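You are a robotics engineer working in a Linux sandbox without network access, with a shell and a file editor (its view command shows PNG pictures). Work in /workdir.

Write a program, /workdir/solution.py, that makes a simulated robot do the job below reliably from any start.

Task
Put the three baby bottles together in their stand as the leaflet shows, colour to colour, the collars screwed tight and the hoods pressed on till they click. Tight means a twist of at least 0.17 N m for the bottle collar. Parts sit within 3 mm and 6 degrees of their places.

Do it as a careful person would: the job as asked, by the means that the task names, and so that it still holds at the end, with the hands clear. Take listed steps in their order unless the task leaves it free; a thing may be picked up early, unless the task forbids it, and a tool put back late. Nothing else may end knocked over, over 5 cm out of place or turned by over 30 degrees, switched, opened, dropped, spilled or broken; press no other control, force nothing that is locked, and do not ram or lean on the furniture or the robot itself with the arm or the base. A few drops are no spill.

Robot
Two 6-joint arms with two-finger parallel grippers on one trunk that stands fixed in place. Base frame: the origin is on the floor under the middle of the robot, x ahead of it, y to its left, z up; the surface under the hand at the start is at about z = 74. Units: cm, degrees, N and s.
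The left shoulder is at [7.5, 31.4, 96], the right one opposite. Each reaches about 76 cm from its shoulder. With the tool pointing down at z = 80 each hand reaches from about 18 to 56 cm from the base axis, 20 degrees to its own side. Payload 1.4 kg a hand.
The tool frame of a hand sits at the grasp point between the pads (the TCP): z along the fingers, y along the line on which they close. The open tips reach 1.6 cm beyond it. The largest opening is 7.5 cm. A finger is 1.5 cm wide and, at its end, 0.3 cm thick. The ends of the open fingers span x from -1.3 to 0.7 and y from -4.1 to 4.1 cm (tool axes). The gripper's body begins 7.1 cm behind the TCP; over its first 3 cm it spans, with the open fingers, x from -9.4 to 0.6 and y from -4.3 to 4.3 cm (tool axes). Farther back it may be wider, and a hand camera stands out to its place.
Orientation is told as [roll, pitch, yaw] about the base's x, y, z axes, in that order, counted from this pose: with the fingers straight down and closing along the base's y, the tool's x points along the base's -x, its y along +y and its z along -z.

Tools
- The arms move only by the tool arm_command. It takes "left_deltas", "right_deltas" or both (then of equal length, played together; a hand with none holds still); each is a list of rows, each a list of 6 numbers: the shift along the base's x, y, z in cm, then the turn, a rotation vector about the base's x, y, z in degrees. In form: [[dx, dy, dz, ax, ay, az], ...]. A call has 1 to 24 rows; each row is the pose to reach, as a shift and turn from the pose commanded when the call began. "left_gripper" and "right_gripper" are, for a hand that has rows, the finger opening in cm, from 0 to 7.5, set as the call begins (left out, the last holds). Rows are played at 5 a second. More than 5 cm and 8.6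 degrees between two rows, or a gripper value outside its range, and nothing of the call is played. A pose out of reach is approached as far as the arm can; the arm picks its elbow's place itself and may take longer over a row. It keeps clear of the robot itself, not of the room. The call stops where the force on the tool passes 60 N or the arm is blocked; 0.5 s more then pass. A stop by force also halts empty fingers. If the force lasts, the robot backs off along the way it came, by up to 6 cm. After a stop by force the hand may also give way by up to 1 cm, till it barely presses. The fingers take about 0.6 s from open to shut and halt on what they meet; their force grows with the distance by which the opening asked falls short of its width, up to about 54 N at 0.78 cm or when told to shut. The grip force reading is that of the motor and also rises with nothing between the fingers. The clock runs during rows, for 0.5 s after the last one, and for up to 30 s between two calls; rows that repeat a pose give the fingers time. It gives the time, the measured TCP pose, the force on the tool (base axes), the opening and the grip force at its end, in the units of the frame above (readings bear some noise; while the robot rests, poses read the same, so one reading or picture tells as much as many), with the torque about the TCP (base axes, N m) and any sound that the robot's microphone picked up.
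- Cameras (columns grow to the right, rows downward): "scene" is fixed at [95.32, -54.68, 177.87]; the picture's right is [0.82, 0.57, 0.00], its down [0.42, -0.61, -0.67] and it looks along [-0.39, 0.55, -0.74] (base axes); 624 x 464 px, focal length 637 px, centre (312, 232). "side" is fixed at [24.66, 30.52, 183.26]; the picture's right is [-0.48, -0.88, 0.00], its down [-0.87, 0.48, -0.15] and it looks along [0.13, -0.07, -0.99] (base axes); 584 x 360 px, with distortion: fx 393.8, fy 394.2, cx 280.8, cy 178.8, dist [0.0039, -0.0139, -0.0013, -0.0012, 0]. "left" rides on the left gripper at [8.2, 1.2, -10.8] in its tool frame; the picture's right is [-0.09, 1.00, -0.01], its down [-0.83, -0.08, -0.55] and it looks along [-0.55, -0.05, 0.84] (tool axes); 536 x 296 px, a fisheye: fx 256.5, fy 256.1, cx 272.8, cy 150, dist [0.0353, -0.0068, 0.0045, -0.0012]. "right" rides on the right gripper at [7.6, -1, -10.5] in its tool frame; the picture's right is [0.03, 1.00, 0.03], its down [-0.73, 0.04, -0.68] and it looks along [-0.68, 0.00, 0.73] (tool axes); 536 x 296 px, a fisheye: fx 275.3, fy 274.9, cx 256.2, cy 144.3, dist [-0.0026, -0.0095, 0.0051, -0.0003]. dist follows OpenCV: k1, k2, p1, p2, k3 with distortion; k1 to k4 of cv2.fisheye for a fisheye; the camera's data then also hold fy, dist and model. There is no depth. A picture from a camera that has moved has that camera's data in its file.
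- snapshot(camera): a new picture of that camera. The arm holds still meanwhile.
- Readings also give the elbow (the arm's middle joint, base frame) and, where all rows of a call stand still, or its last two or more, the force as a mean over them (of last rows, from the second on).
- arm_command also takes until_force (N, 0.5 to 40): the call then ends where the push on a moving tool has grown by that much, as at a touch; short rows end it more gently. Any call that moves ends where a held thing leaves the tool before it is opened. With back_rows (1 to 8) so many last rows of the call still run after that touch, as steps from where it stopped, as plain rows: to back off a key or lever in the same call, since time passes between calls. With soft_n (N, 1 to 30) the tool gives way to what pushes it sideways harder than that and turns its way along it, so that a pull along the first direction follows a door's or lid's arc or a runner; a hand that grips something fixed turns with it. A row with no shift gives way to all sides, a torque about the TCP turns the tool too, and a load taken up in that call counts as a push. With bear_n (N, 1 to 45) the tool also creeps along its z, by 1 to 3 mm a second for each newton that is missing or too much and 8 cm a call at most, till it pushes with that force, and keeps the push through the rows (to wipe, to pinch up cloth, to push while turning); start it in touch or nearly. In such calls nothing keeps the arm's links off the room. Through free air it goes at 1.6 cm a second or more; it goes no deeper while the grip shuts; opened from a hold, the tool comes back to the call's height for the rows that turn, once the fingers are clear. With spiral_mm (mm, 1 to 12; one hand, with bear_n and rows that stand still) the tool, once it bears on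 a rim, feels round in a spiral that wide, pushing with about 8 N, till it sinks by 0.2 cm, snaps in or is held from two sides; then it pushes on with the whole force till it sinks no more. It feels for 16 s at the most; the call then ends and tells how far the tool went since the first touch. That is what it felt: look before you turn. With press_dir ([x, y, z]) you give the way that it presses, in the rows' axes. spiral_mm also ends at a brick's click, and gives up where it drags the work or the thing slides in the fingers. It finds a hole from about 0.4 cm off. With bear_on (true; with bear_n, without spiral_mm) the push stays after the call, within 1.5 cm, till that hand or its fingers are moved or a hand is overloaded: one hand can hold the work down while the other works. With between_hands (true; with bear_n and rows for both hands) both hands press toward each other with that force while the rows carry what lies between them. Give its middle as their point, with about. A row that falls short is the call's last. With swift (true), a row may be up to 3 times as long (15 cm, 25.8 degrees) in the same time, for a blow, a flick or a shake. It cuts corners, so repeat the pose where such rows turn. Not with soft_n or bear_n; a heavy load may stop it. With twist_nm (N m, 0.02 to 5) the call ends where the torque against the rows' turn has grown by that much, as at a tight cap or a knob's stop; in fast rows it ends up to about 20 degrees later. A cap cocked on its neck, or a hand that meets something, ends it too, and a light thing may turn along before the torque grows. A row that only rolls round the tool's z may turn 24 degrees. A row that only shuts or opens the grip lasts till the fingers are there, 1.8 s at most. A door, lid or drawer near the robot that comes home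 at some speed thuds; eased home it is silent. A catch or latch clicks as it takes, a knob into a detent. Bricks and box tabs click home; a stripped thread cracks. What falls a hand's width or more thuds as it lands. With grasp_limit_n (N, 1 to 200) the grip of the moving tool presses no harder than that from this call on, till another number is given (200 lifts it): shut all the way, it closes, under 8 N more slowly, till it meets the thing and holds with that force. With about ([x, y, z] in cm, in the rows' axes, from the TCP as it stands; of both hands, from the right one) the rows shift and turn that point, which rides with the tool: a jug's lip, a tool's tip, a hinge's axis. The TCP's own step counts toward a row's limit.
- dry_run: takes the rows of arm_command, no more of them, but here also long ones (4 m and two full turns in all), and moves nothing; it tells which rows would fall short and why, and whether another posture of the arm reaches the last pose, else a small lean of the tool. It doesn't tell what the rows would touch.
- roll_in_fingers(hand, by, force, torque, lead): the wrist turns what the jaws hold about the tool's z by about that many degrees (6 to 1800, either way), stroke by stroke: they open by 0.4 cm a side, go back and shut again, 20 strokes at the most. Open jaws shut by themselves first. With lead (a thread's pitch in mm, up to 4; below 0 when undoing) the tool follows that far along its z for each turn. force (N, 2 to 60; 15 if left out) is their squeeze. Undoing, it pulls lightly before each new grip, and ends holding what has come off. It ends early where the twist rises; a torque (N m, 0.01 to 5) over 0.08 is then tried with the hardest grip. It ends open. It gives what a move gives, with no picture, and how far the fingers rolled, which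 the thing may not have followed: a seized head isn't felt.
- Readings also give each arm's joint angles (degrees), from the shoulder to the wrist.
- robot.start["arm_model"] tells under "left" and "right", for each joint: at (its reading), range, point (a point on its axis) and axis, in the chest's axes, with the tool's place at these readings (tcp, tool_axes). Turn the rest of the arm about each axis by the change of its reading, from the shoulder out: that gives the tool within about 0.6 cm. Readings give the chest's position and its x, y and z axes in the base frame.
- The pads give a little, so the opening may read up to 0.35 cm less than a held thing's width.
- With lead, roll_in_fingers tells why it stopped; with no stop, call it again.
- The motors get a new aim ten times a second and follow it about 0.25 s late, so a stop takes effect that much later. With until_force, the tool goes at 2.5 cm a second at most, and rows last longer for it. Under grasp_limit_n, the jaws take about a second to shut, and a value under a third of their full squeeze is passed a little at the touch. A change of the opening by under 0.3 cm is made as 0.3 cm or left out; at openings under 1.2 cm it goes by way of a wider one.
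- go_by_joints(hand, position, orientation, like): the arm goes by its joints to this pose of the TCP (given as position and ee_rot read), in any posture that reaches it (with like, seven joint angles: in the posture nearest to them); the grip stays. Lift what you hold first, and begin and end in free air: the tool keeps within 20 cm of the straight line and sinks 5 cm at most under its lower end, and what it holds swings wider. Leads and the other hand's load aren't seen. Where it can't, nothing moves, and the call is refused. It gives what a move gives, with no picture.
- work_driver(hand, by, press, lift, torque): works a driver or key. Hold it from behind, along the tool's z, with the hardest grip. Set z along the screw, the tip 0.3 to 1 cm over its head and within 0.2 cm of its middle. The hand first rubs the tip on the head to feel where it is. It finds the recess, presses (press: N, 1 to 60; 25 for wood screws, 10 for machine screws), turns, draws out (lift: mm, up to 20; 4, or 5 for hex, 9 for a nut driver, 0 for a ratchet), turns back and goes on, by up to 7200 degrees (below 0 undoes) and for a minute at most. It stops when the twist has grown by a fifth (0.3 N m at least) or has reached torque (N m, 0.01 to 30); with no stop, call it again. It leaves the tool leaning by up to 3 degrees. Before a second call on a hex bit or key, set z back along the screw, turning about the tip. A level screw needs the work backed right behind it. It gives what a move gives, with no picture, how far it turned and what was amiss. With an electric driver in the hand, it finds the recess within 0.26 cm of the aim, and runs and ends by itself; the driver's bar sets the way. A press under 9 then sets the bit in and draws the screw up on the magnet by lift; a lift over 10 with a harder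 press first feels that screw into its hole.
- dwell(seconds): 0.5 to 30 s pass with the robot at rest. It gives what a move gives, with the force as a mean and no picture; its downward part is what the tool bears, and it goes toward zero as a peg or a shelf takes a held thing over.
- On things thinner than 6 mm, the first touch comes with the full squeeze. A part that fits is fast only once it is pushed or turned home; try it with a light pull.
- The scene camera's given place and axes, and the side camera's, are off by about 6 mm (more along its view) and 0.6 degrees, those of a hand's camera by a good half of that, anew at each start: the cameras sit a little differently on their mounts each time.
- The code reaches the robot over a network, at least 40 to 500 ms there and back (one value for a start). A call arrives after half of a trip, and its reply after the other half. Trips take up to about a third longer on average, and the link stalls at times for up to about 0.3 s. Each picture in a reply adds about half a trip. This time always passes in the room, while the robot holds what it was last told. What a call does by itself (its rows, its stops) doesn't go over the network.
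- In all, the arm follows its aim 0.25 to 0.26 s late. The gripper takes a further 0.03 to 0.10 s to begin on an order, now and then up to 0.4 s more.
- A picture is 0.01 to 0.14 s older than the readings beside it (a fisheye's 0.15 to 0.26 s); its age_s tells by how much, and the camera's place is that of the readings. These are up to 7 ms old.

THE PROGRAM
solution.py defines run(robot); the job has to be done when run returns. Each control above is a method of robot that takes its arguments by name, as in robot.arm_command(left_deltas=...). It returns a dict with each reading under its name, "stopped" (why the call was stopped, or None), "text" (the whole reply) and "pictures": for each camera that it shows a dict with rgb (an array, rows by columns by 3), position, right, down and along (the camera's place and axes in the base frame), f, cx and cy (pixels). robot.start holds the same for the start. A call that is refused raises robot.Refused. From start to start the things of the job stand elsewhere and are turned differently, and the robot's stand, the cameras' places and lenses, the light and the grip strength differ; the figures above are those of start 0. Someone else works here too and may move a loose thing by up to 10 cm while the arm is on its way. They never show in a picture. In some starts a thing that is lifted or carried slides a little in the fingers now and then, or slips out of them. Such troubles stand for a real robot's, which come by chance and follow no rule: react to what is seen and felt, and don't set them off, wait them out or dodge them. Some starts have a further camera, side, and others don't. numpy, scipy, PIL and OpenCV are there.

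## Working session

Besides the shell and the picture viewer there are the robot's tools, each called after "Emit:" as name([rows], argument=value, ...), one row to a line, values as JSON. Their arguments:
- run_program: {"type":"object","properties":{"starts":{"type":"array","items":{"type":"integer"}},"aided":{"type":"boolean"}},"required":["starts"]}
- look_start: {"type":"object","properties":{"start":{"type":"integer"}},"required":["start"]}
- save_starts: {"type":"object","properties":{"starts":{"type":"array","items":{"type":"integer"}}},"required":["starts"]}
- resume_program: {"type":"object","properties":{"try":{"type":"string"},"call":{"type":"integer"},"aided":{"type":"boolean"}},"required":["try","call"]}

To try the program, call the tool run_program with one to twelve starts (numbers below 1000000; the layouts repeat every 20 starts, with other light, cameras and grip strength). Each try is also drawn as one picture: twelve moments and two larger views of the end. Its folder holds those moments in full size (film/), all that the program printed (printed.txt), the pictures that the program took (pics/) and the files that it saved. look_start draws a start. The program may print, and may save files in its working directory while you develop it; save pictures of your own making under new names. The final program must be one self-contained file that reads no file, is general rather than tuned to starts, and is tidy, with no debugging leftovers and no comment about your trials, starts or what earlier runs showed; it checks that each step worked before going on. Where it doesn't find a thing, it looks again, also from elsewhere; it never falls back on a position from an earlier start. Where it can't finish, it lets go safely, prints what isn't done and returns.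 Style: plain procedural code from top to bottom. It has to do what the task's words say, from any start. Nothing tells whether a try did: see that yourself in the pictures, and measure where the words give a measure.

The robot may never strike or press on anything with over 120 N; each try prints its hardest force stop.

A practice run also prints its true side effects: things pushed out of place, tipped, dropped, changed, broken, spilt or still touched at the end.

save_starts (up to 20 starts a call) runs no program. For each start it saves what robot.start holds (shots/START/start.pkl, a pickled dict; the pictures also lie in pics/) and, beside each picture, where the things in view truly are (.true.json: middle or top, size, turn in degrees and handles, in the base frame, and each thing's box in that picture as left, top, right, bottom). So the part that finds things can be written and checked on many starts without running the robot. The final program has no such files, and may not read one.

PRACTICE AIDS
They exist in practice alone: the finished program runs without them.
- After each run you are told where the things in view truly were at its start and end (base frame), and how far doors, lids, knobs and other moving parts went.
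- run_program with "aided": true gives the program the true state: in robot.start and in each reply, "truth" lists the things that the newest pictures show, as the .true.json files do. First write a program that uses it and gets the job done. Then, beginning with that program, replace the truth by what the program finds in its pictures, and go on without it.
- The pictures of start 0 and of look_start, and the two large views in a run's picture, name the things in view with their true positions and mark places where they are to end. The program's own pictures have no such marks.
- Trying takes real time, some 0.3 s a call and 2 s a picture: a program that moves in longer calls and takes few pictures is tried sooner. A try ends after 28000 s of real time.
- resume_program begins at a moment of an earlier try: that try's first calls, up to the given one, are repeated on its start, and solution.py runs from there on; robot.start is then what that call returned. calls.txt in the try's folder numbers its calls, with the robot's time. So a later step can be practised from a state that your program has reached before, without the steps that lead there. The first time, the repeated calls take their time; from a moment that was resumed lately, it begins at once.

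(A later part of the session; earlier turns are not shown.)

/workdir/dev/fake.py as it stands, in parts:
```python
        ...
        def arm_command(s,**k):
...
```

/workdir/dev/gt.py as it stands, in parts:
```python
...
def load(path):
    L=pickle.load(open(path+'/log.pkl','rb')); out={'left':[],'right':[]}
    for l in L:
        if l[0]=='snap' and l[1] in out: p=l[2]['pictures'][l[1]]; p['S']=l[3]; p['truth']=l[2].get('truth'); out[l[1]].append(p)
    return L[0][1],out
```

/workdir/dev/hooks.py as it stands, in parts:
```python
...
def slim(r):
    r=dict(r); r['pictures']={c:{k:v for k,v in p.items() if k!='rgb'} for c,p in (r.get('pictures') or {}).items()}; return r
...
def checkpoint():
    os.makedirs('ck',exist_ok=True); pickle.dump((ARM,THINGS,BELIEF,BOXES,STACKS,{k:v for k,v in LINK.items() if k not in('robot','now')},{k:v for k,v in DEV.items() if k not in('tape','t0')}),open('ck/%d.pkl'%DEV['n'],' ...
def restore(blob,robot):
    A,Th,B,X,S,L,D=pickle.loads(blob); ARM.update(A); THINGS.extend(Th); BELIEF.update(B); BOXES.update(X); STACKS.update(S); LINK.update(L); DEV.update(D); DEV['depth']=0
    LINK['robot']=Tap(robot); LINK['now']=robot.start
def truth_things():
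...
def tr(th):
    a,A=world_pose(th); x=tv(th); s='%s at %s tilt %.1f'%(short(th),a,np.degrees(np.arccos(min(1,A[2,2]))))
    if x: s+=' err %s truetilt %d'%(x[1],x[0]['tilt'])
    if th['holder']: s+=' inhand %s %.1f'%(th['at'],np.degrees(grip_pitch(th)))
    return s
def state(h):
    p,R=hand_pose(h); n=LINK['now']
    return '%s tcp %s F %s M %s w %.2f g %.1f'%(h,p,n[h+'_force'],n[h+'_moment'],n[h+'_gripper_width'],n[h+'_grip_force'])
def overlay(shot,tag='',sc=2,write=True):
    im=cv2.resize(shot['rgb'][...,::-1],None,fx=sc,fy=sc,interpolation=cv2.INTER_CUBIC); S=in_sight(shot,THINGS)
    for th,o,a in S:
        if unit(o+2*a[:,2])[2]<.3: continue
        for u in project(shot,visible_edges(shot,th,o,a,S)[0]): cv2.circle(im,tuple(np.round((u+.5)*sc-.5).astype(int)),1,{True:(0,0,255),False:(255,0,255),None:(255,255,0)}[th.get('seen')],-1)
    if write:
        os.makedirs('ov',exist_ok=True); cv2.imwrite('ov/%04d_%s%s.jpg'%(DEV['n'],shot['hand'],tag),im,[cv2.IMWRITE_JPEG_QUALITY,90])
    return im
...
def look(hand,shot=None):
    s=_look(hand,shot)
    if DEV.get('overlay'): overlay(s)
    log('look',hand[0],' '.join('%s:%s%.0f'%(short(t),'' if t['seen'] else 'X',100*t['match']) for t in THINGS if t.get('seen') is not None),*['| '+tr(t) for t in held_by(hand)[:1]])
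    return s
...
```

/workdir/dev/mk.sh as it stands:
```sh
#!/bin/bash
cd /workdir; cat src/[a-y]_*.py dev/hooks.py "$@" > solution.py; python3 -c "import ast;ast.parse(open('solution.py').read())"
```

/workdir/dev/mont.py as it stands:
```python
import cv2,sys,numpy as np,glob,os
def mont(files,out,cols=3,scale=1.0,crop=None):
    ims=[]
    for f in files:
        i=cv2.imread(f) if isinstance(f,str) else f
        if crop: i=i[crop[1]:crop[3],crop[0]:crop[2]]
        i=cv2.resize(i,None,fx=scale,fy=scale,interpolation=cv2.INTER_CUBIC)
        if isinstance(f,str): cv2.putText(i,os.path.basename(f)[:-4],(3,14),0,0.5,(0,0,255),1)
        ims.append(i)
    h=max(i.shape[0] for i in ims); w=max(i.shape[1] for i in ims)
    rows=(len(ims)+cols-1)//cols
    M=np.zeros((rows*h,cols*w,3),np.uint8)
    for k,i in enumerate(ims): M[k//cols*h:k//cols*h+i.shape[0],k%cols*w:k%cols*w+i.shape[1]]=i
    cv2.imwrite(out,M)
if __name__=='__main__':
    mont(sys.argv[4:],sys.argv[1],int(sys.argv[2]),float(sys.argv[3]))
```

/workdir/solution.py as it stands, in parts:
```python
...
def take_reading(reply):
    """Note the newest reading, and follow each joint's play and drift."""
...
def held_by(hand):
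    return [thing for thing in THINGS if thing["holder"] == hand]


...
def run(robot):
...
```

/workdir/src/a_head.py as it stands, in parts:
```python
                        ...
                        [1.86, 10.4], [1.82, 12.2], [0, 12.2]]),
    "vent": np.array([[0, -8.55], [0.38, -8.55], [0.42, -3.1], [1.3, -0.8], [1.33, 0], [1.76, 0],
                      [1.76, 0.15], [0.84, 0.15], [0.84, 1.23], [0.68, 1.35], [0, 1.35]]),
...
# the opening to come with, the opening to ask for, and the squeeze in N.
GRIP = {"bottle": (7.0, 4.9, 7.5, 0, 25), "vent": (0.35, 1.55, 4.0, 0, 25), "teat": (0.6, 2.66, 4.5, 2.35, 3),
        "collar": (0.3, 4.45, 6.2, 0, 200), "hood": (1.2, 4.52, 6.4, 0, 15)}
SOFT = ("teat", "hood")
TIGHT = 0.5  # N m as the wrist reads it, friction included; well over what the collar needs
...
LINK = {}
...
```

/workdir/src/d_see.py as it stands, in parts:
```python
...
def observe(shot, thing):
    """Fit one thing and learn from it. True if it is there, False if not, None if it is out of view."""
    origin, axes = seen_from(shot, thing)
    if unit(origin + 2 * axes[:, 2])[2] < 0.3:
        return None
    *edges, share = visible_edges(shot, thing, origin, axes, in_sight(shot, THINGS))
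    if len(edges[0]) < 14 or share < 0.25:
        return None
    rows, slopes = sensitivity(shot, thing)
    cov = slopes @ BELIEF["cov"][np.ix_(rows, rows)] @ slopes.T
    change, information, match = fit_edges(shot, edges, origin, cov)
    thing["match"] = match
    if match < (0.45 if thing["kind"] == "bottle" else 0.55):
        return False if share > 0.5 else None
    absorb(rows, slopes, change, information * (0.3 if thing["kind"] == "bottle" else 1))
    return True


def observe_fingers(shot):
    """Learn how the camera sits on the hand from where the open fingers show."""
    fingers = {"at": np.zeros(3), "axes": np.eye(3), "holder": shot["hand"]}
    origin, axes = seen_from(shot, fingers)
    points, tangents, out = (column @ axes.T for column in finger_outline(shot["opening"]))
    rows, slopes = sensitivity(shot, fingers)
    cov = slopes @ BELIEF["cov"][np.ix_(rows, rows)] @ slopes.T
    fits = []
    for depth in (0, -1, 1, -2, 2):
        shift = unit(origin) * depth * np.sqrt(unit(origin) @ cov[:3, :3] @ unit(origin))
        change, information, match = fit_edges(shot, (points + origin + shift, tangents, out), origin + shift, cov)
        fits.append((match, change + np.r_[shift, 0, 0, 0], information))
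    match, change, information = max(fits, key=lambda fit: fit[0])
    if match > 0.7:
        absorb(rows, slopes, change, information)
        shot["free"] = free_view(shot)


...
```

Emit:
run_program(starts=[0,1], aided=true)

```text
start 0: the program ran to its end; ended at 0 s after 1 calls; force stops 0; side effects: none; picture: runs/022_start0/film.png
truly, at the start (base frame, cm): bottle stand middle [43.0, 29.2, 75.7], turned -83.0 degrees; vented baby bottle middle [31.9, 44.2, 80.1], turned -93.0 degrees; vent tube middle [40.9, 52.7, 80.4], turned 99.0 degrees; latex teat middle [55.7, -3.7, 75.9], turned -58.0 degrees; vented baby bottle middle [29.1, 54.9, 80.1], turned -68.0 degrees; vent tube middle [41.1, 59.2, 80.4], turned 161.0 degrees; latex teat middle [33.0, -2.4, 75.9], turned -85.0 degrees; vented baby bottle middle [25.9, 64.5, 80.1], turned -68.0 degrees; vent tube middle [41.3, 65.7, 80.4], turned -18.0 degrees; latex teat middle [50.0, 6.3, 75.9], turned -71.0 degrees; bottle collar middle [41.1, 8.1, 75.0], turned -64.0 degrees; bottle hood middle [58.0, -12.2, 76.4], turned -104.0 degrees; bottle collar middle [44.9, -4.2, 75.0], turned -93.0 degrees; bottle hood middle [49.3, -16.9, 76.4], turned -123.0 degrees; bottle collar middle [39.3, -14.4, 75.0], turned -68.0 degrees; bottle hood middle [33.0, 5.9, 76.4], turned -90.0 degrees
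truly, at the end (base frame, cm): bottle stand middle [43.0, 29.2, 75.7], turned -83.0 degrees; vented baby bottle middle [31.9, 44.2, 80.1], turned -93.0 degrees; vent tube middle [40.9, 52.7, 80.4], turned 99.0 degrees; latex teat middle [55.7, -3.7, 75.9], turned -58.0 degrees; vented baby bottle middle [29.1, 54.9, 80.1], turned -68.0 degrees; vent tube middle [41.1, 59.2, 80.4], turned 161.0 degrees; latex teat middle [33.0, -2.4, 75.9], turned -85.0 degrees; vented baby bottle middle [25.9, 64.5, 80.1], turned -68.0 degrees; vent tube middle [41.3, 65.7, 80.4], turned -18.0 degrees; latex teat middle [50.0, 6.3, 75.9], turned -71.0 degrees; bottle collar middle [41.1, 8.1, 75.0], turned -64.0 degrees; bottle hood middle [58.0, -12.2, 76.4], turned -104.0 degrees; bottle collar middle [44.9, -4.2, 75.0], turned -93.0 degrees; bottle hood middle [49.3, -16.9, 76.4], turned -123.0 degrees; bottle collar middle [39.3, -14.4, 75.0], turned -68.0 degrees; bottle hood middle [33.0, 5.9, 76.4], turned -90.0 degrees

start 1: the program ran to its end; ended at 0 s after 1 calls; force stops 0; side effects: none; picture: runs/022_start1/film.png
truly, at the start (base frame, cm): bottle stand middle [45.0, 19.5, 76.0], turned -111.0 degrees; vented baby bottle middle [35.1, 65.5, 80.4], turned -113.0 degrees; vent tube middle [46.3, 48.8, 80.8], turned 125.0 degrees; latex teat middle [29.0, 9.8, 76.2], turned -63.0 degrees; vented baby bottle middle [28.7, 44.3, 80.4], turned -109.0 degrees; vent tube middle [45.7, 61.8, 80.8], turned 73.0 degrees; latex teat middle [31.1, -8.3, 76.2], turned -75.0 degrees; vented baby bottle middle [31.0, 52.0, 80.4], turned -75.0 degrees; vent tube middle [46.0, 55.3, 80.8], turned 52.0 degrees; latex teat middle [32.4, -13.7, 76.2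], turned -65.0 degrees; bottle collar middle [41.3, -9.3, 75.4], turned -134.0 degrees; bottle hood middle [50.0, 2.7, 76.8], turned -58.0 degrees; bottle collar middle [36.6, -17.4, 75.4], turned -102.0 degrees; bottle hood middle [57.2, -2.2, 76.8], turned -78.0 degrees; bottle collar middle [41.7, -0.7, 75.4], turned -76.0 degrees; bottle hood middle [50.6, -7.4, 76.8], turned -84.0 degrees
truly, at the end (base frame, cm): bottle stand middle [45.0, 19.5, 76.0], turned -111.0 degrees; vented baby bottle middle [35.1, 65.5, 80.4], turned -113.0 degrees; vent tube middle [46.3, 48.8, 80.8], turned 125.0 degrees; latex teat middle [29.0, 9.8, 76.2], turned -63.0 degrees; vented baby bottle middle [28.7, 44.3, 80.4], turned -109.0 degrees; vent tube middle [45.7, 61.8, 80.8], turned 73.0 degrees; latex teat middle [31.1, -8.3, 76.2], turned -75.0 degrees; vented baby bottle middle [31.0, 52.0, 80.4], turned -75.0 degrees; vent tube middle [46.0, 55.3, 80.8], turned 52.0 degrees; latex teat middle [32.4, -13.7, 76.2], turned -65.0 degrees; bottle collar middle [41.3, -9.3, 75.4], turned -134.0 degrees; bottle hood middle [50.0, 2.7, 76.8], turned -58.0 degrees; bottle collar middle [36.6, -17.4, 75.4], turned -102.0 degrees; bottle hood middle [57.2, -2.2, 76.8], turned -78.0 degrees; bottle collar middle [41.7, -0.7, 75.4], turned -76.0 degrees; bottle hood middle [50.6, -7.4, 76.8], turned -84.0 degrees
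```

```bash
cd /workdir && cat runs/022_start0/log.txt; ls runs/022_start0; cat runs/022_start0/calls.txt
```

```text
[0 0] truth things 16
[1 0] Traceback (most recent call last):
  File "solution.py", line 1515, in run
    for h in HANDS: observe_fingers(take_shot(h))
                    ~~~~~~~~~~~~~~~^^^^^^^^^^^^^^
  File "solution.py", line 790, in observe_fingers
    origin, axes = seen_from(shot, fingers)
                   ~~~~~~~~~^^^^^^^^^^^^^^^
  File "solution.py", line 586, in seen_from
    squashed = thing["holder"] and thing["kind"] in SOFT
                                   ~~~~~^^^^^^^^
KeyError: 'kind'

calls.txt
film
film.png
log.txt
pics
printed.txt
solution.py
tape.pkl
1 0.1 s snapshot
```

```bash
cd /workdir && sed -i 's/fingers = {"at": np.zeros(3), "axes"/fingers = {"kind": "fingers", "at": np.zeros(3), "axes"/' src/d_see.py && bash dev/mk.sh dev/run_truth.py; python3 - <<'E'
import pickle,os
ns={}; exec(open('solution.py').read(),ns); os.chdir('tmp/fake')
S=pickle.load(open('/workdir/shots/0/start.pkl','rb'))
import json
S['truth']=json.load(open('/workdir/shots/0/pics/000_scene.true.json'))['things']
class R:
    start=S; Refused=Exception
    def snapshot(s,camera): return S
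ns['begin'](ns['Tap'](R())); ns['DEV']['z0']=74; ns['truth_things'](); ns['DEV']['overlay']=1
for h in ns['HANDS']: ns['observe_fingers'](ns['take_shot'](h)); ns['look'](h)
print(open('log.txt').read())
E
```

```text
[0 0] truth things 16
[2 0] look l tsta:88 gbot:96 gven:X45 ttea:96 ybot:80 ttea:96 pbot:98 ttea:93 gcol:100 ghoo:88 ycol:100 yhoo:100 pcol:88 phoo:100
[4 0] look r tsta:100 gbot:90 ttea:95 ttea:81 ttea:100 gcol:100 ghoo:100 ycol:100 yhoo:100 pcol:100 phoo:100
```

Emit:
run_program(starts=[0], aided=true)

```text
start 0: the program ran to its end; ended at 135 s after 100 calls; force stops 0; side effects: green vent is still touched; picture: runs/023_start0/film.png
truly, at the start (base frame, cm): bottle stand middle [43.0, 29.2, 75.7], turned -83.0 degrees; vented baby bottle middle [31.9, 44.2, 80.1], turned -93.0 degrees; vent tube middle [40.9, 52.7, 80.4], turned 99.0 degrees; latex teat middle [55.7, -3.7, 75.9], turned -58.0 degrees; vented baby bottle middle [29.1, 54.9, 80.1], turned -68.0 degrees; vent tube middle [41.1, 59.2, 80.4], turned 161.0 degrees; latex teat middle [33.0, -2.4, 75.9], turned -85.0 degrees; vented baby bottle middle [25.9, 64.5, 80.1], turned -68.0 degrees; vent tube middle [41.3, 65.7, 80.4], turned -18.0 degrees; latex teat middle [50.0, 6.3, 75.9], turned -71.0 degrees; bottle collar middle [41.1, 8.1, 75.0], turned -64.0 degrees; bottle hood middle [58.0, -12.2, 76.4], turned -104.0 degrees; bottle collar middle [44.9, -4.2, 75.0], turned -93.0 degrees; bottle hood middle [49.3, -16.9, 76.4], turned -123.0 degrees; bottle collar middle [39.3, -14.4, 75.0], turned -68.0 degrees; bottle hood middle [33.0, 5.9, 76.4], turned -90.0 degrees
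truly, at the end (base frame, cm): bottle stand middle [43.0, 29.2, 75.7], turned -83.0 degrees; vented baby bottle middle [42.0, 37.6, 80.9], turned -110.0 degrees; vent tube middle [40.8, 52.7, 90.1], turned 99.0 degrees; latex teat middle [55.7, -3.7, 75.9], turned -58.0 degrees; vented baby bottle middle [42.9, 29.2, 80.9], turned -146.0 degrees; vent tube middle [41.1, 59.2, 80.4], turned 161.0 degrees; latex teat middle [33.0, -2.4, 75.9], turned -85.0 degrees; vented baby bottle middle [43.9, 20.9, 80.9], turned -171.0 degrees; vent tube middle [41.3, 65.7, 80.4], turned -18.0 degrees; latex teat middle [50.0, 6.3, 75.9], turned -71.0 degrees; bottle collar middle [41.1, 8.1, 75.0], turned -64.0 degrees; bottle hood middle [58.0, -12.2, 76.4], turned -104.0 degrees; bottle collar middle [44.9, -4.2, 75.0], turned -93.0 degrees; bottle hood middle [49.3, -16.9, 76.4], turned -123.0 degrees; bottle collar middle [39.3, -14.4, 75.0], turned -68.0 degrees; bottle hood middle [33.0, 5.9, 76.4], turned -90.0 degrees
```

```bash
cd /workdir && cut -c1-230 runs/023_start0/log.txt | sed -n '1,32p;56,75p'; ls runs/023_start0/ov | tail -8
```

```text
[0 0] truth things 16
[2 0] survey left 
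[5 6]  look l tsta:100 gbot:93 gven:77 ybot:84 pbot:97 pven:87
[7 9]  look l tsta:100 gbot:94 ttea:93 ybot:88 yven:83 ttea:94 pbot:98 pven:89 ttea:95 gcol:100 ghoo:100 ycol:100 yhoo:100 pcol:100 phoo:100
[9 12]  look l gven:85 yven:90 pbot:97 pven:90
[11 15]  look l tsta:100 ttea:89 ttea:93 ttea:88 gcol:98 ghoo:100 ycol:100 yhoo:100 pcol:100 phoo:100
[13 17]  look l tsta:100 gbot:81 gven:96 ttea:91 ybot:94 yven:81 ttea:88 pbot:95 pven:85 ttea:89 gcol:97 ghoo:100 ycol:100 yhoo:100 pcol:98 phoo:100
[15 20]  look l tsta:100 ttea:90 ttea:88 gcol:97 ycol:100 yhoo:100 pcol:98 phoo:100
[17 23]  look l ttea:89 ttea:76 ttea:93 gcol:95 ghoo:100 ycol:100 yhoo:100 pcol:100
[17 23] survey right 
[20 29]  look r tsta:98 gbot:81 gven:74 yven:62 ttea:88 pven:60 ycol:100 yhoo:100 pcol:100 phoo:100
[22 31]  look r tsta:100 ttea:95 ttea:92 gcol:98 ghoo:100 ycol:100 yhoo:100
[24 34]  look r tsta:100 gbot:78 ttea:95 ybot:72 pbot:95 ttea:95 gcol:97 ghoo:100 ycol:100 phoo:100
[26 36]  look r gbot:79 gven:67 ybot:77 yven:71 ttea:87 pbot:97 pven:69 ycol:100 yhoo:100 pcol:98
[28 39]  look r tsta:99 ttea:95 ttea:82 ttea:95 ghoo:100 ycol:100 yhoo:100 phoo:100
[30 41]  look r tsta:99 gbot:84 ttea:95 ybot:82 pbot:98 ttea:100 gcol:97 ghoo:100 ycol:100
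[30 41] fit_part bottle green real 32 cpu 4
[30 41]  pick left gbot 0.50 0.17 
[33 49]   look l tsta:100 gbot:87 gven:84 ybot:93 pbot:98
[33 49]   take_hold left gbot 0.50 0.17 
[35 51]    look l tsta:100 gbot:85 ybot:93 pbot:99
[37 55]    look l tsta:100 gbot:81 ybot:92 pbot:99 pven:95 | gbot at [31.95 44.1  -0.04] tilt 0.2 err [ 0.07 -0.02 -0.04] truetilt 0 inhand [1.18 0.03 8.65] 10.1
[37 55]    -> gbot at [31.95 44.1  -0.04] tilt 0.2 err [ 0.07 -0.02 -0.04] truetilt 0 inhand [1.18 0.03 8.65] 10.1 left tcp [31.65 43.95  8.68] F [0.5, -0.5, 1.5] M [0.01, 0.04, 0.0] w 4.88 g 24.6
[39 56]   look l tsta:100 gbot:78 ybot:90 pbot:98 pven:88 | gbot at [31.79 44.15  6.29] tilt 0.6 err [ 0.05  0.03 -0.01] truetilt 1 inhand [1.2  0.01 8.62] 10.1
[39 56]   -> gbot at [31.79 44.15  6.29] tilt 0.6 err [ 0.05  0.03 -0.01] truetilt 1 inhand [1.2  0.01 8.62] 10.1
[39 56]  lower gbot green 
[41 59]   look l tsta:100 gbot:70 gven:86 ttea:89 yven:87 pven:100 ttea:98 gcol:100 | gbot at [41.85 37.51  4.98] tilt 0.5 err [ 0.08 -0.05 -0.02] truetilt 0 inhand [1.21 0.02 8.64] 10.2
[43 60]   look l tsta:100 gbot:70 gven:90 ttea:88 yven:86 ttea:96 gcol:100 | gbot at [42.04 37.88  3.99] tilt 0.5 err [ 0.04  0.02 -0.01] truetilt 0 inhand [1.23 0.03 8.63] 10.3
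[45 62]   -> gbot at [41.93 37.67  0.96] tilt 0.2 err [ 0.06  0.07 -0.04] truetilt 0 inhand [1.23 0.03 8.63] 10.3 seat [42.03 37.67  0.78] left tcp [41.63 37.64  9.67] F [0.4, -0.1, 1.5] M [0.02, 0.09, 0.05] w 4.88 g 24.3 || 
[46 64]  check_seated gbot green 
[48 66]   look l tsta:100 gbot:85 gven:87 ttea:95 yven:88 pven:83 ttea:96 gcol:100
[48 66]   -> gbot at [42.04 37.67  0.78] tilt 0.0 err [ 0.04  0.07 -0.02] truetilt 0
[77 104]   look l gven:81 yven:84 pbot:86 pven:72 | pbot at [25.9  64.42  6.24] tilt 0.8 err [ 0.06  0.07 -0.06] truetilt 1 inhand [ 1.12 -0.    8.36] 10.2
[77 104]   -> pbot at [25.9  64.42  6.24] tilt 0.8 err [ 0.06  0.07 -0.06] truetilt 1 inhand [ 1.12 -0.    8.36] 10.2
[77 104]  lower pbot pink 
[79 110]   look l ybot:87 ttea:97 pbot:81 gcol:99 ycol:89 pcol:100 phoo:100 | pbot at [43.88 20.68  5.16] tilt 0.1 err [ 0.08 -0.12  0.06] truetilt 0 inhand [ 1.14 -0.01  8.36] 10.2
[81 111]   look l ybot:78 ttea:92 pbot:77 gcol:100 ycol:92 pcol:98 phoo:100 | pbot at [43.77 20.88  3.84] tilt 0.5 err [ 0.02 -0.05 -0.06] truetilt 0 inhand [ 1.14 -0.    8.35] 10.3
[88 118]   -> pbot at [43.93 20.83  0.96] tilt 0.1 err [ 0.03 -0.07 -0.04] truetilt 0 inhand [ 1.14 -0.    8.35] 10.3 seat [43.98 20.8   0.78] left tcp [43.69 21.1   9.39] F [1.6, -0.4, 1.6] M [0.01, 0.13, 0.03] w 4.84 g 25.0 || 
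[89 120]  check_seated pbot pink 
[91 122]   look l ttea:96 ybot:88 ttea:95 pbot:94 ttea:90 gcol:97 ghoo:86 ycol:100 pcol:98 phoo:100
[91 122]   -> pbot at [43.98 20.8   0.78] tilt 0.0 err [ 0.08 -0.1  -0.02] truetilt 0
[91 122] fit_part vent green real 112 cpu 8
[91 122]  pick left gven 0.58 0.17 
[93 126]   look l gbot:85 gven:99 ybot:97 yven:88 pven:83
[93 126]   take_hold left gven 0.58 0.17 
[95 128]    look l gbot:92 gven:93 yven:91 pven:90
[98 132]    look l gbot:88 gven:68 yven:88 pven:84 | gven at [40.96 52.71  9.98] tilt 1.6 err [ 0.13 -0.15 -0.02] truetilt 0 inhand [ 0.06 -0.1   1.92] 9.8
[98 132]    -> gven at [40.96 52.71  9.98] tilt 1.6 err [ 0.13 -0.15 -0.02] truetilt 0 inhand [ 0.06 -0.1   1.92] 9.8 left tcp [40.67 52.64 11.88] F [-0.4, -0.1, 0.5] M [-0.08, 0.01, 0.02] w 1.55 g 23.8
[100 135]   look l gbot:86 gven:X53 ybot:100 yven:87 pven:82 | gven at [40.97 52.68 19.64] tilt 1.8 err [ 0.23 -0.11 -0.06] truetilt 0 inhand [ 0.06 -0.1   1.92] 9.8
[100 135]   TROUBLE the green vent is not in the jaws as it was gven at [40.97 52.68 19.64] tilt 1.8 err [ 0.23 -0.11 -0.06] truetilt 0 inhand [ 0.06 -0.1   1.92] 9.8
[100 135] ^^^^^^^^^^
  File "solution.py", line 1111, in check_hold
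0077_left.jpg
0079_left.jpg
0081_left.jpg
0091_left.jpg
0093_left.jpg
0095_left.jpg
0098_left.jpg
0100_left.jpg
```

```bash
cd /workdir && python3 dev/mont.py tmp/m.jpg 2 0.9 runs/023_start0/ov/00{93,95,98}_left.jpg runs/023_start0/ov/0100_left.jpg; ls runs/023_start0/pics | tail -4
```

```text
119_left.json
119_left.png
121_left.json
121_left.png
```

View /workdir/tmp/m.jpg

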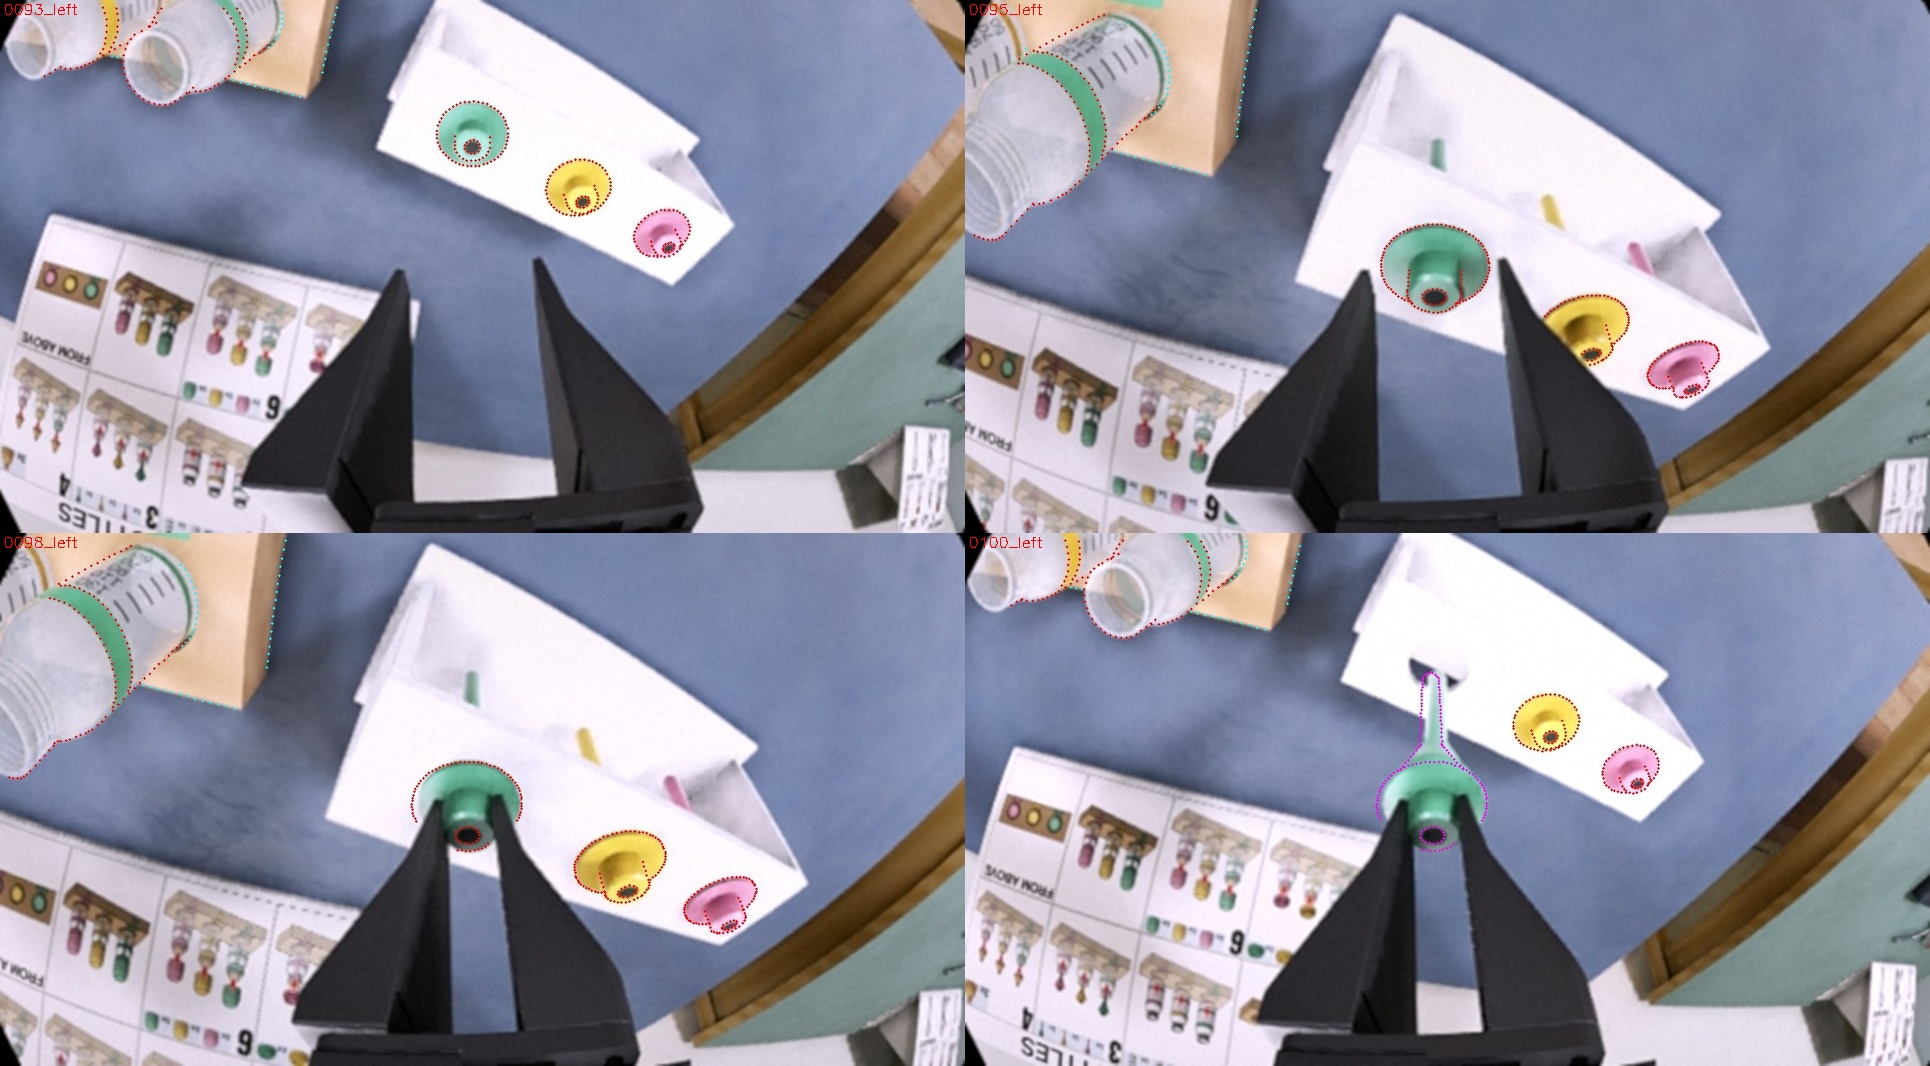

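```bash
cd /workdir && mkdir -p dev/old && mv dev/e[0-9]*.py dev/x.py dev/aims.py dev/ba0.py dev/base0.py dev/core.py dev/fing*.py dev/kerr*.py dev/kin.py dev/stiff.py dev/old/ && cat > dev/replay.py <<'E'
"""state_at(run,n): replay the run's own solution.py up to (not including) call n; load(blob) gives a namespace of the present sources with that state."""
import sys,os,pickle,glob,cv2,numpy as np,base64,zlib
sys.path.insert(0,'/workdir/dev')
from mont import mont
W='/workdir/'
def rundir(run): return glob.glob(W+'runs/'+run)[0] if 'start' in run else glob.glob(W+'runs/%03d_start%s'%(int(run.split('/')[0]),run.split('/')[1] if '/' in run else '*'))[0]
_T={}
def tape(run):
    d=rundir(run)
    if d not in _T:
        T=pickle.load(open(d+'/tape.pkl','rb')); F=sorted(glob.glob(d+'/pics/*.png'),key=lambda f:int(os.path.basename(f).split('_')[0]))
        for name,k,r,n in T:
            for c,p in ((r or {}).get('pictures') or {}).items():
                f=next((f for f in F if f.endswith('_%s.png'%c)),None)
                if f: F.remove(f); p['file']=f
        _T[d]=T
    return _T[d]
def full(r):
    r=dict(r); r['pictures']={c:dict(p,rgb=np.ascontiguousarray(cv2.imread(p['file'])[...,::-1])) for c,p in r['pictures'].items()}; return r
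class Stop(BaseException): pass
class Robot:
    class Refused(Exception): pass
    def __init__(s,T,stop,i=0): s.T=T; s.i=i; s.stop=stop; s.start=full(T[i][2])
    def __getattr__(s,name):
        def f(**k):
            if s.i+1>=len(s.T) or s.T[s.i+1][3]>=s.stop: raise Stop()
            s.i+=1; nm,kk,r,n=s.T[s.i]
            if nm!=name: print('DIVERGED at',n,nm,name); raise Stop()
            if r is None: raise s.Refused('refused')
            return full(r)
        return f
def space(src):
    ns={'__name__':'sol'}; os.makedirs(W+'tmp/rp',exist_ok=True); os.chdir(W+'tmp/rp')
    if os.path.exists('log.txt'): os.remove('log.txt')
    open(W+'tmp/rp/sol.py','w').write(src); exec(compile(src,W+'tmp/rp/sol.py','exec'),ns); ns['save']=lambda:None; return ns
def state_at(run,n):
    d=rundir(run); T=tape(run); ns=space(open(d+'/solution.py').read()); i=0
    cks=[c for c in sorted(int(os.path.basename(f)[:-4]) for f in glob.glob(d+'/ck/*.pkl')) if c<n]
    if cks: ns['STATE']=base64.b64encode(zlib.compress(open(d+'/ck/%d.pkl'%cks[-1],'rb').read())); i=max(j for j,t in enumerate(T) if t[3]==cks[-1] and t[2])
    ck=ns['checkpoint']; ns['checkpoint']=lambda:None; ns['overlay']=lambda *a,**k:None
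    try: ns['run'](Robot(T,n,i))
    except Stop: pass
    ck(); return open('ck/%d.pkl'%ns['DEV']['n'],'rb').read()
def source(): return ''.join(open(f).read() for f in sorted(glob.glob(W+'src/[a-y]_*.py'))+[W+'dev/hooks.py'])
def at(run,n,stop=10**9):
    """present sources, with the state just before call n; the robot replays from there"""
    blob=state_at(run,n); T=tape(run); ns=space(source()); i=max(j for j,t in enumerate(T) if t[3]==n-1 and t[2]); ns['restore'](blob,Robot(T,stop,i)); ns['DEV']['overlay']=False; ns['DEV']['replay']=True
    return type('NS',(),{'__getattr__':lambda s,k:ns[k],'ns':ns})()
if __name__=='__main__':
    # replay.py RUN N -> tmp/state.py for resume_program(call=N)
    open(W+'tmp/state.py','w').write('STATE=%r\n'%base64.b64encode(zlib.compress(state_at(sys.argv[1],int(sys.argv[2])+1))))
E
sed -i 's/SOFT = ("teat", "hood")/SOFT = ("vent", "teat", "hood")/' src/a_head.py
cat > tmp/t.py <<'E'
import sys; sys.path.insert(0,'/workdir/dev')
from replay import *
for w in (1.62,1.68,1.74,1.8):
    s=at('23',98); s.GRIP['vent']=(0.35,w,4,0,25); th=s.held_by('left')[0]; sh=s.look('left'); print(w,th['match'],s.tr(th))
    s.take_reading(s.LINK['robot'].arm_command()); sh=s.look('left'); print(w,th['match'],s.tr(th))
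E
time python3 tmp/t.py
```

```text
Traceback (most recent call last):
  File "/workdir/tmp/rp/sol.py", line 1521, in run
    if not any(t['kind']==kind for t in STACKS[colour]): fit_part(kind,colour)
                                                         ~~~~~~~~^^^^^^^^^^^^^
  File "/workdir/tmp/rp/sol.py", line 1465, in f
    log(nm,*map(fmt,a),'real %.0f cpu %.0f'%(time.time()-DEV['t0'],time.process_time()) if ck else ''); DEV['depth']+=1
    ~~~^^^^^^^^^^^^^^^^^^^^^^^^^^^^^^^^^^^^^^^^^^^^^^^^^^^^^^^^^^^^^^^^^^^^^^^^^^^^^^^^^^^^^^^^^^^^^^^
  File "/workdir/tmp/rp/sol.py", line 1401, in log
    with open('log.txt','a') as f: print('[%d %.0f]'%(DEV['n'],LINK['now']['t'] if 'now' in LINK else 0)+' '*DEV['depth'],*a,file=f)
                                                               ~~~~~~~~~~~^^^^^
KeyError: 't'

During handling of the above exception, another exception occurred:

Traceback (most recent call last):
  File "/workdir/tmp/t.py", line 4, in <module>
    s=at('23',98); s.GRIP['vent']=(0.35,w,4,0,25); th=s.held_by('left')[0]; sh=s.look('left'); print(w,th['match'],s.tr(th))
  File "/workdir/dev/replay.py", line 47, in at
    blob=state_at(run,n); T=tape(run); ns=space(source()); i=max(j for j,t in enumerate(T) if t[3]==n-1 and t[2]); ns['restore'](blob,Robot(T,stop,i)); ns['DEV']['overlay']=False; ns['DEV']['replay']=True
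  File "/workdir/dev/replay.py", line 41, in state_at
    try: ns['run'](Robot(T,n,i))
         ~~~~~~~~~^^^^^^^^^^^^^^
  File "/workdir/tmp/rp/sol.py", line 1527, in run
    except Exception: log(traceback.format_exc()[-600:])
                      ~~~^^^^^^^^^^^^^^^^^^^^^^^^^^^^^^^
  File "/workdir/tmp/rp/sol.py", line 1401, in log
    with open('log.txt','a') as f: print('[%d %.0f]'%(DEV['n'],LINK['now']['t'] if 'now' in LINK else 0)+' '*DEV['depth'],*a,file=f)
                                                               ~~~~~~~~~~~^^^^^
KeyError: 't'

real	0m0.468s
user	0m0.558s
sys	0m0.058s
```

```bash
cd /workdir && python3 - <<'E'
p='dev/replay.py'; s=open(p).read()
s=s.replace("s.start=full(T[i][2])","s.start={**[t[2] for t in T[:i+1] if t[2] and 't' in t[2]][-1],**full(T[i][2])}")
open(p,'w').write(s)
p='dev/hooks.py'; s=open(p).read()
s=s.replace("{k:v for k,v in LINK.items() if k not in('robot','now')}","{k:slim(v) if k=='now' else v for k,v in LINK.items() if k!='robot'}").replace("LINK['now']=robot.start","LINK['now']=robot.start if 't' in robot.start else LINK['now']")
open(p,'w').write(s)
E
time python3 tmp/t.py
```

```text
1.62 0.8734177215189873 gven at [40.88 52.74 10.03] tilt 1.1 err [ 0.05 -0.08  0.03] truetilt 0 inhand [ 0.1  -0.04  1.87] 9.5
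1.62 0.5586206896551724 gven at [40.89 52.71 19.7 ] tilt 1.0 err [ 0.14 -0.04 -0.  ] truetilt 0 inhand [ 0.1  -0.03  1.86] 9.7
1.68 1.0 gven at [40.78 52.72 10.12] tilt 0.4 err [-0.09 -0.07  0.12] truetilt 0 inhand [0.17 0.   1.77] 9.8
1.68 0.6597222222222222 gven at [40.78 52.68 19.8 ] tilt 0.9 err [-0.01 -0.08  0.1 ] truetilt 0 inhand [0.19 0.01 1.74] 10.1
1.74 1.0 gven at [40.66 52.68 10.23] tilt 0.3 err [-0.26 -0.12  0.23] truetilt 0 inhand [0.27 0.03 1.64] 10.5
1.74 0.5533333333333333 gven at [40.64 52.63 19.93] tilt 1.0 err [-0.21 -0.1   0.23] truetilt 0 inhand [0.3  0.04 1.6 ] 10.8
1.8 0.8441558441558441 gven at [40.63 52.7  10.26] tilt 0.8 err [-0.3  -0.06  0.26] truetilt 0 inhand [0.29 0.07 1.62] 10.2
1.8 0.5675675675675675 gven at [40.58 52.63 19.97] tilt 1.5 err [-0.31 -0.08  0.27] truetilt 0 inhand [0.35 0.07 1.55] 11.2
real	0m3.384s
user	0m3.501s
sys	0m0.061s
```

```bash
cd /workdir && cat > tmp/t.py <<'E'
import sys; sys.path.insert(0,'/workdir/dev')
from replay import *
s=at('23',98); s.GRIP['vent']=(0.35,1.66,4,0,25); th=s.held_by('left')[0]; sh=s.look('left')
s.take_reading(s.LINK['robot'].arm_command()); sh=s.look('left'); print(th['match'],s.tr(th))
a=s.overlay(sh,sc=6,write=False)[6*60:6*190,6*210:6*310]; b=cv2.resize(sh['rgb'][60:190,210:310,::-1],None,fx=6,fy=6,interpolation=cv2.INTER_CUBIC)
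cv2.imwrite('/workdir/tmp/m.jpg',np.hstack([a,b]))
E
python3 tmp/t.py
```

```text
0.6643835616438356 gven at [40.82 52.69 19.76] tilt 0.9 err [ 0.05 -0.06  0.06] truetilt 0 inhand [ 0.16 -0.01  1.79] 9.9
```

View /workdir/tmp/m.jpg

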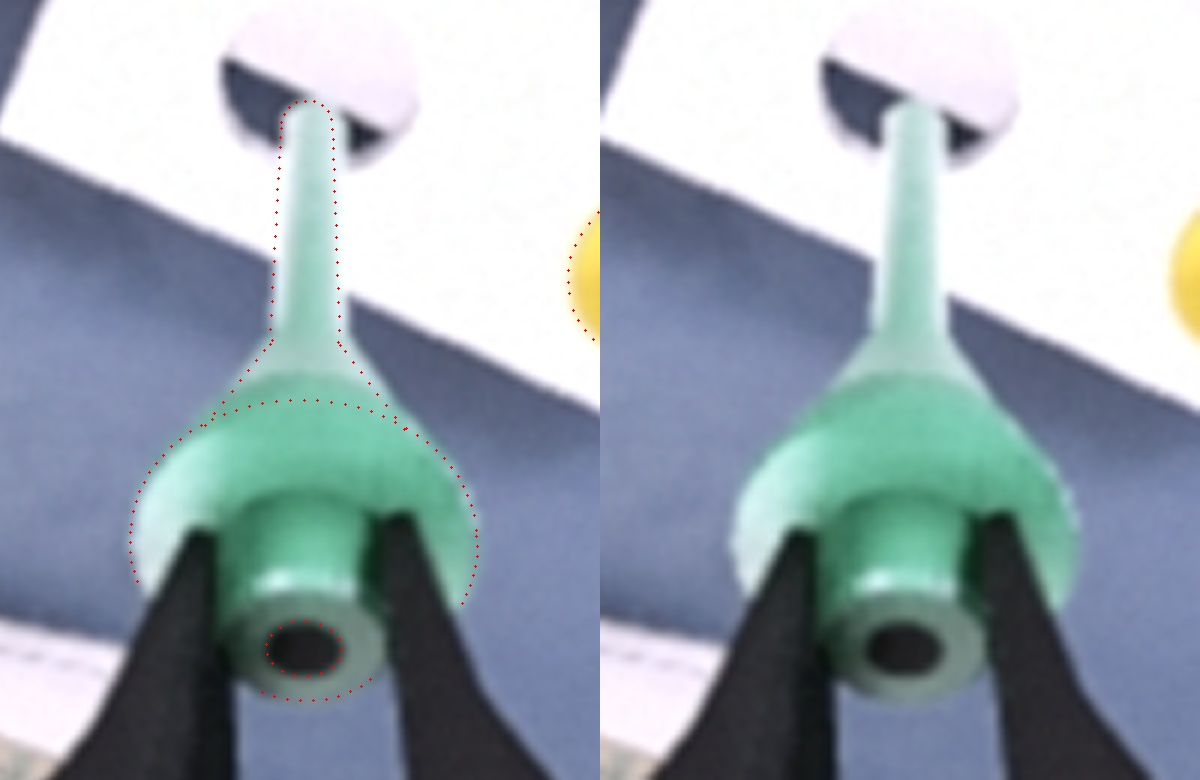

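```bash
cd /workdir && python3 - <<'E'
p='src/a_head.py'; s=open(p).read()
s=s.replace("[0.38, -8.55], [0.42, -3.1], [1.3, -0.8], [1.33, 0]","[0.43, -8.55], [0.46, -3.1], [1.33, -0.85], [1.33, 0]").replace('"vent": (0.35, 1.55, 4.0, 0, 25)','"vent": (0.35, 1.66, 4.0, 0, 25)')
open(p,'w').write(s)
p='src/d_see.py'; s=open(p).read()
s=s.replace('if match < (0.45 if thing["kind"] == "bottle" else 0.55):','if match < (0.45 if thing["kind"] == "bottle" or thing["holder"] else 0.55):')
open(p,'w').write(s)
E
bash dev/mk.sh dev/run_truth.py
```

```text
(no output)
```

Emit:
run_program(starts=[0,1,2], aided=true)

```text
start 0: the program ran to its end; ended at 330 s after 264 calls; force stops 0; side effects: none; picture: runs/024_start0/film.png
truly, at the start (base frame, cm): bottle stand middle [43.0, 29.2, 75.7], turned -83.0 degrees; vented baby bottle middle [31.9, 44.2, 80.1], turned -93.0 degrees; vent tube middle [40.9, 52.7, 80.4], turned 99.0 degrees; latex teat middle [55.7, -3.7, 75.9], turned -58.0 degrees; vented baby bottle middle [29.1, 54.9, 80.1], turned -68.0 degrees; vent tube middle [41.1, 59.2, 80.4], turned 161.0 degrees; latex teat middle [33.0, -2.4, 75.9], turned -85.0 degrees; vented baby bottle middle [25.9, 64.5, 80.1], turned -68.0 degrees; vent tube middle [41.3, 65.7, 80.4], turned -18.0 degrees; latex teat middle [50.0, 6.3, 75.9], turned -71.0 degrees; bottle collar middle [41.1, 8.1, 75.0], turned -64.0 degrees; bottle hood middle [58.0, -12.2, 76.4], turned -104.0 degrees; bottle collar middle [44.9, -4.2, 75.0], turned -93.0 degrees; bottle hood middle [49.3, -16.9, 76.4], turned -123.0 degrees; bottle collar middle [39.3, -14.4, 75.0], turned -68.0 degrees; bottle hood middle [33.0, 5.9, 76.4], turned -90.0 degrees
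truly, at the end (base frame, cm): bottle stand middle [43.0, 29.2, 75.7], turned -83.0 degrees; vented baby bottle middle [41.9, 37.7, 80.9], turned -109.0 degrees; vent tube middle [42.0, 37.7, 83.4], turned 79.0 degrees; latex teat middle [55.7, -3.7, 75.9], turned -58.0 degrees; vented baby bottle middle [43.0, 29.2, 80.9], turned -100.0 degrees; vent tube middle [43.1, 29.2, 83.4], turned 120.0 degrees; latex teat middle [33.2, -2.3, 75.9], turned -85.0 degrees; vented baby bottle middle [43.9, 20.8, 80.9], turned -156.0 degrees; vent tube middle [43.9, 20.8, 83.4], turned -76.0 degrees; latex teat middle [50.0, 6.3, 75.9], turned -71.0 degrees; bottle collar middle [41.1, 8.1, 75.0], turned -64.0 degrees; bottle hood middle [58.0, -12.2, 76.4], turned -104.0 degrees; bottle collar middle [44.9, -4.2, 75.0], turned -93.0 degrees; bottle hood middle [49.3, -16.9, 76.4], turned -123.0 degrees; bottle collar middle [39.3, -14.4, 75.0], turned -68.0 degrees; bottle hood middle [33.0, 5.9, 76.4], turned -90.0 degrees

start 1: the program ran to its end; ended at 346 s after 265 calls; force stops 0; side effects: none; picture: runs/024_start1/film.png
truly, at the start (base frame, cm): bottle stand middle [45.0, 19.5, 76.0], turned -111.0 degrees; vented baby bottle middle [35.1, 65.5, 80.4], turned -113.0 degrees; vent tube middle [46.3, 48.8, 80.8], turned 125.0 degrees; latex teat middle [29.0, 9.8, 76.2], turned -63.0 degrees; vented baby bottle middle [28.7, 44.3, 80.4], turned -109.0 degrees; vent tube middle [45.7, 61.8, 80.8], turned 73.0 degrees; latex teat middle [31.1, -8.3, 76.2], turned -75.0 degrees; vented baby bottle middle [31.0, 52.0, 80.4], turned -75.0 degrees; vent tube middle [46.0, 55.3, 80.8], turned 52.0 degrees; latex teat middle [32.4, -13.7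, 76.2], turned -65.0 degrees; bottle collar middle [41.3, -9.3, 75.4], turned -134.0 degrees; bottle hood middle [50.0, 2.7, 76.8], turned -58.0 degrees; bottle collar middle [36.6, -17.4, 75.4], turned -102.0 degrees; bottle hood middle [57.2, -2.2, 76.8], turned -78.0 degrees; bottle collar middle [41.7, -0.7, 75.4], turned -76.0 degrees; bottle hood middle [50.6, -7.4, 76.8], turned -84.0 degrees
truly, at the end (base frame, cm): bottle stand middle [45.0, 19.5, 76.0], turned -111.0 degrees; vented baby bottle middle [48.1, 27.6, 81.2], turned -170.0 degrees; vent tube middle [48.1, 27.6, 83.8], turned 97.0 degrees; latex teat middle [47.9, 27.6, 89.4], turned -23.0 degrees; vented baby bottle middle [45.1, 19.5, 81.2], turned 128.0 degrees; vent tube middle [45.1, 19.5, 83.8], turned 22.0 degrees; latex teat middle [31.3, -8.2, 76.2], turned -72.0 degrees; vented baby bottle middle [42.1, 11.6, 81.2], turned -172.0 degrees; vent tube middle [42.1, 11.6, 83.8], turned -7.0 degrees; latex teat middle [32.4, -13.7, 76.2], turned -65.0 degrees; bottle collar middle [41.3, -9.3, 75.4], turned -134.0 degrees; bottle hood middle [50.0, 2.7, 76.8], turned -58.0 degrees; bottle collar middle [36.6, -17.4, 75.4], turned -102.0 degrees; bottle hood middle [57.2, -2.2, 76.8], turned -78.0 degrees; bottle collar middle [41.7, -0.7, 75.4], turned -76.0 degrees; bottle hood middle [50.6, -7.4, 76.8], turned -84.0 degrees

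start 2: the program ran to its end; ended at 73 s after 52 calls; force stops 0; side effects: none; picture: runs/024_start2/film.png
truly, at the start (base frame, cm): bottle stand middle [44.4, 17.1, 75.0], turned -93.0 degrees; vented baby bottle middle [43.1, 51.1, 79.4], turned -141.0 degrees; vent tube middle [60.4, 44.5, 79.7], turned 140.0 degrees; latex teat middle [32.7, -5.5, 75.2], turned -101.0 degrees; vented baby bottle middle [46.5, 42.1, 79.4], turned -100.0 degrees; vent tube middle [57.9, 57.2, 79.7], turned -99.0 degrees; latex teat middle [36.3, -11.9, 75.2], turned -92.0 degrees; vented baby bottle middle [31.9, 29.2, 79.4], turned -94.0 degrees; vent tube middle [59.1, 50.9, 79.7], turned 144.0 degrees; latex teat middle [30.4, -18.3, 75.2], turned -74.0 degrees; bottle collar middle [44.8, -8.7, 74.3], turned -76.0 degrees; bottle hood middle [56.5, -5.1, 75.7], turned -107.0 degrees; bottle collar middle [45.8, -1.6, 74.3], turned -121.0 degrees; bottle hood middle [52.3, -21.5, 75.7], turned -86.0 degrees; bottle collar middle [41.2, -24.6, 74.3], turned -55.0 degrees; bottle hood middle [57.2, 7.0, 75.7], turned -92.0 degrees
truly, at the end (base frame, cm): bottle stand middle [44.4, 17.1, 75.0], turned -93.0 degrees; vented baby bottle middle [43.1, 51.1, 79.4], turned -141.0 degrees; vent tube middle [60.4, 44.5, 79.7], turned 140.0 degrees; latex teat middle [32.7, -5.5, 75.2], turned -101.0 degrees; vented baby bottle middle [46.5, 42.1, 79.4], turned -100.0 degrees; vent tube middle [57.9, 57.2, 79.7], turned -99.0 degrees; latex teat middle [36.3, -11.9, 75.2], turned -92.0 degrees; vented baby bottle middle [31.9, 29.2, 79.4], turned -94.0 degrees; vent tube middle [59.1, 50.9, 79.7], turned 144.0 degrees; latex teat middle [30.4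, -18.3, 75.2], turned -74.0 degrees; bottle collar middle [44.8, -8.7, 74.3], turned -76.0 degrees; bottle hood middle [56.5, -5.1, 75.7], turned -107.0 degrees; bottle collar middle [45.8, -1.6, 74.3], turned -121.0 degrees; bottle hood middle [52.3, -21.5, 75.7], turned -86.0 degrees; bottle collar middle [41.2, -24.6, 74.3], turned -55.0 degrees; bottle hood middle [57.2, 7.0, 75.7], turned -92.0 degrees
```

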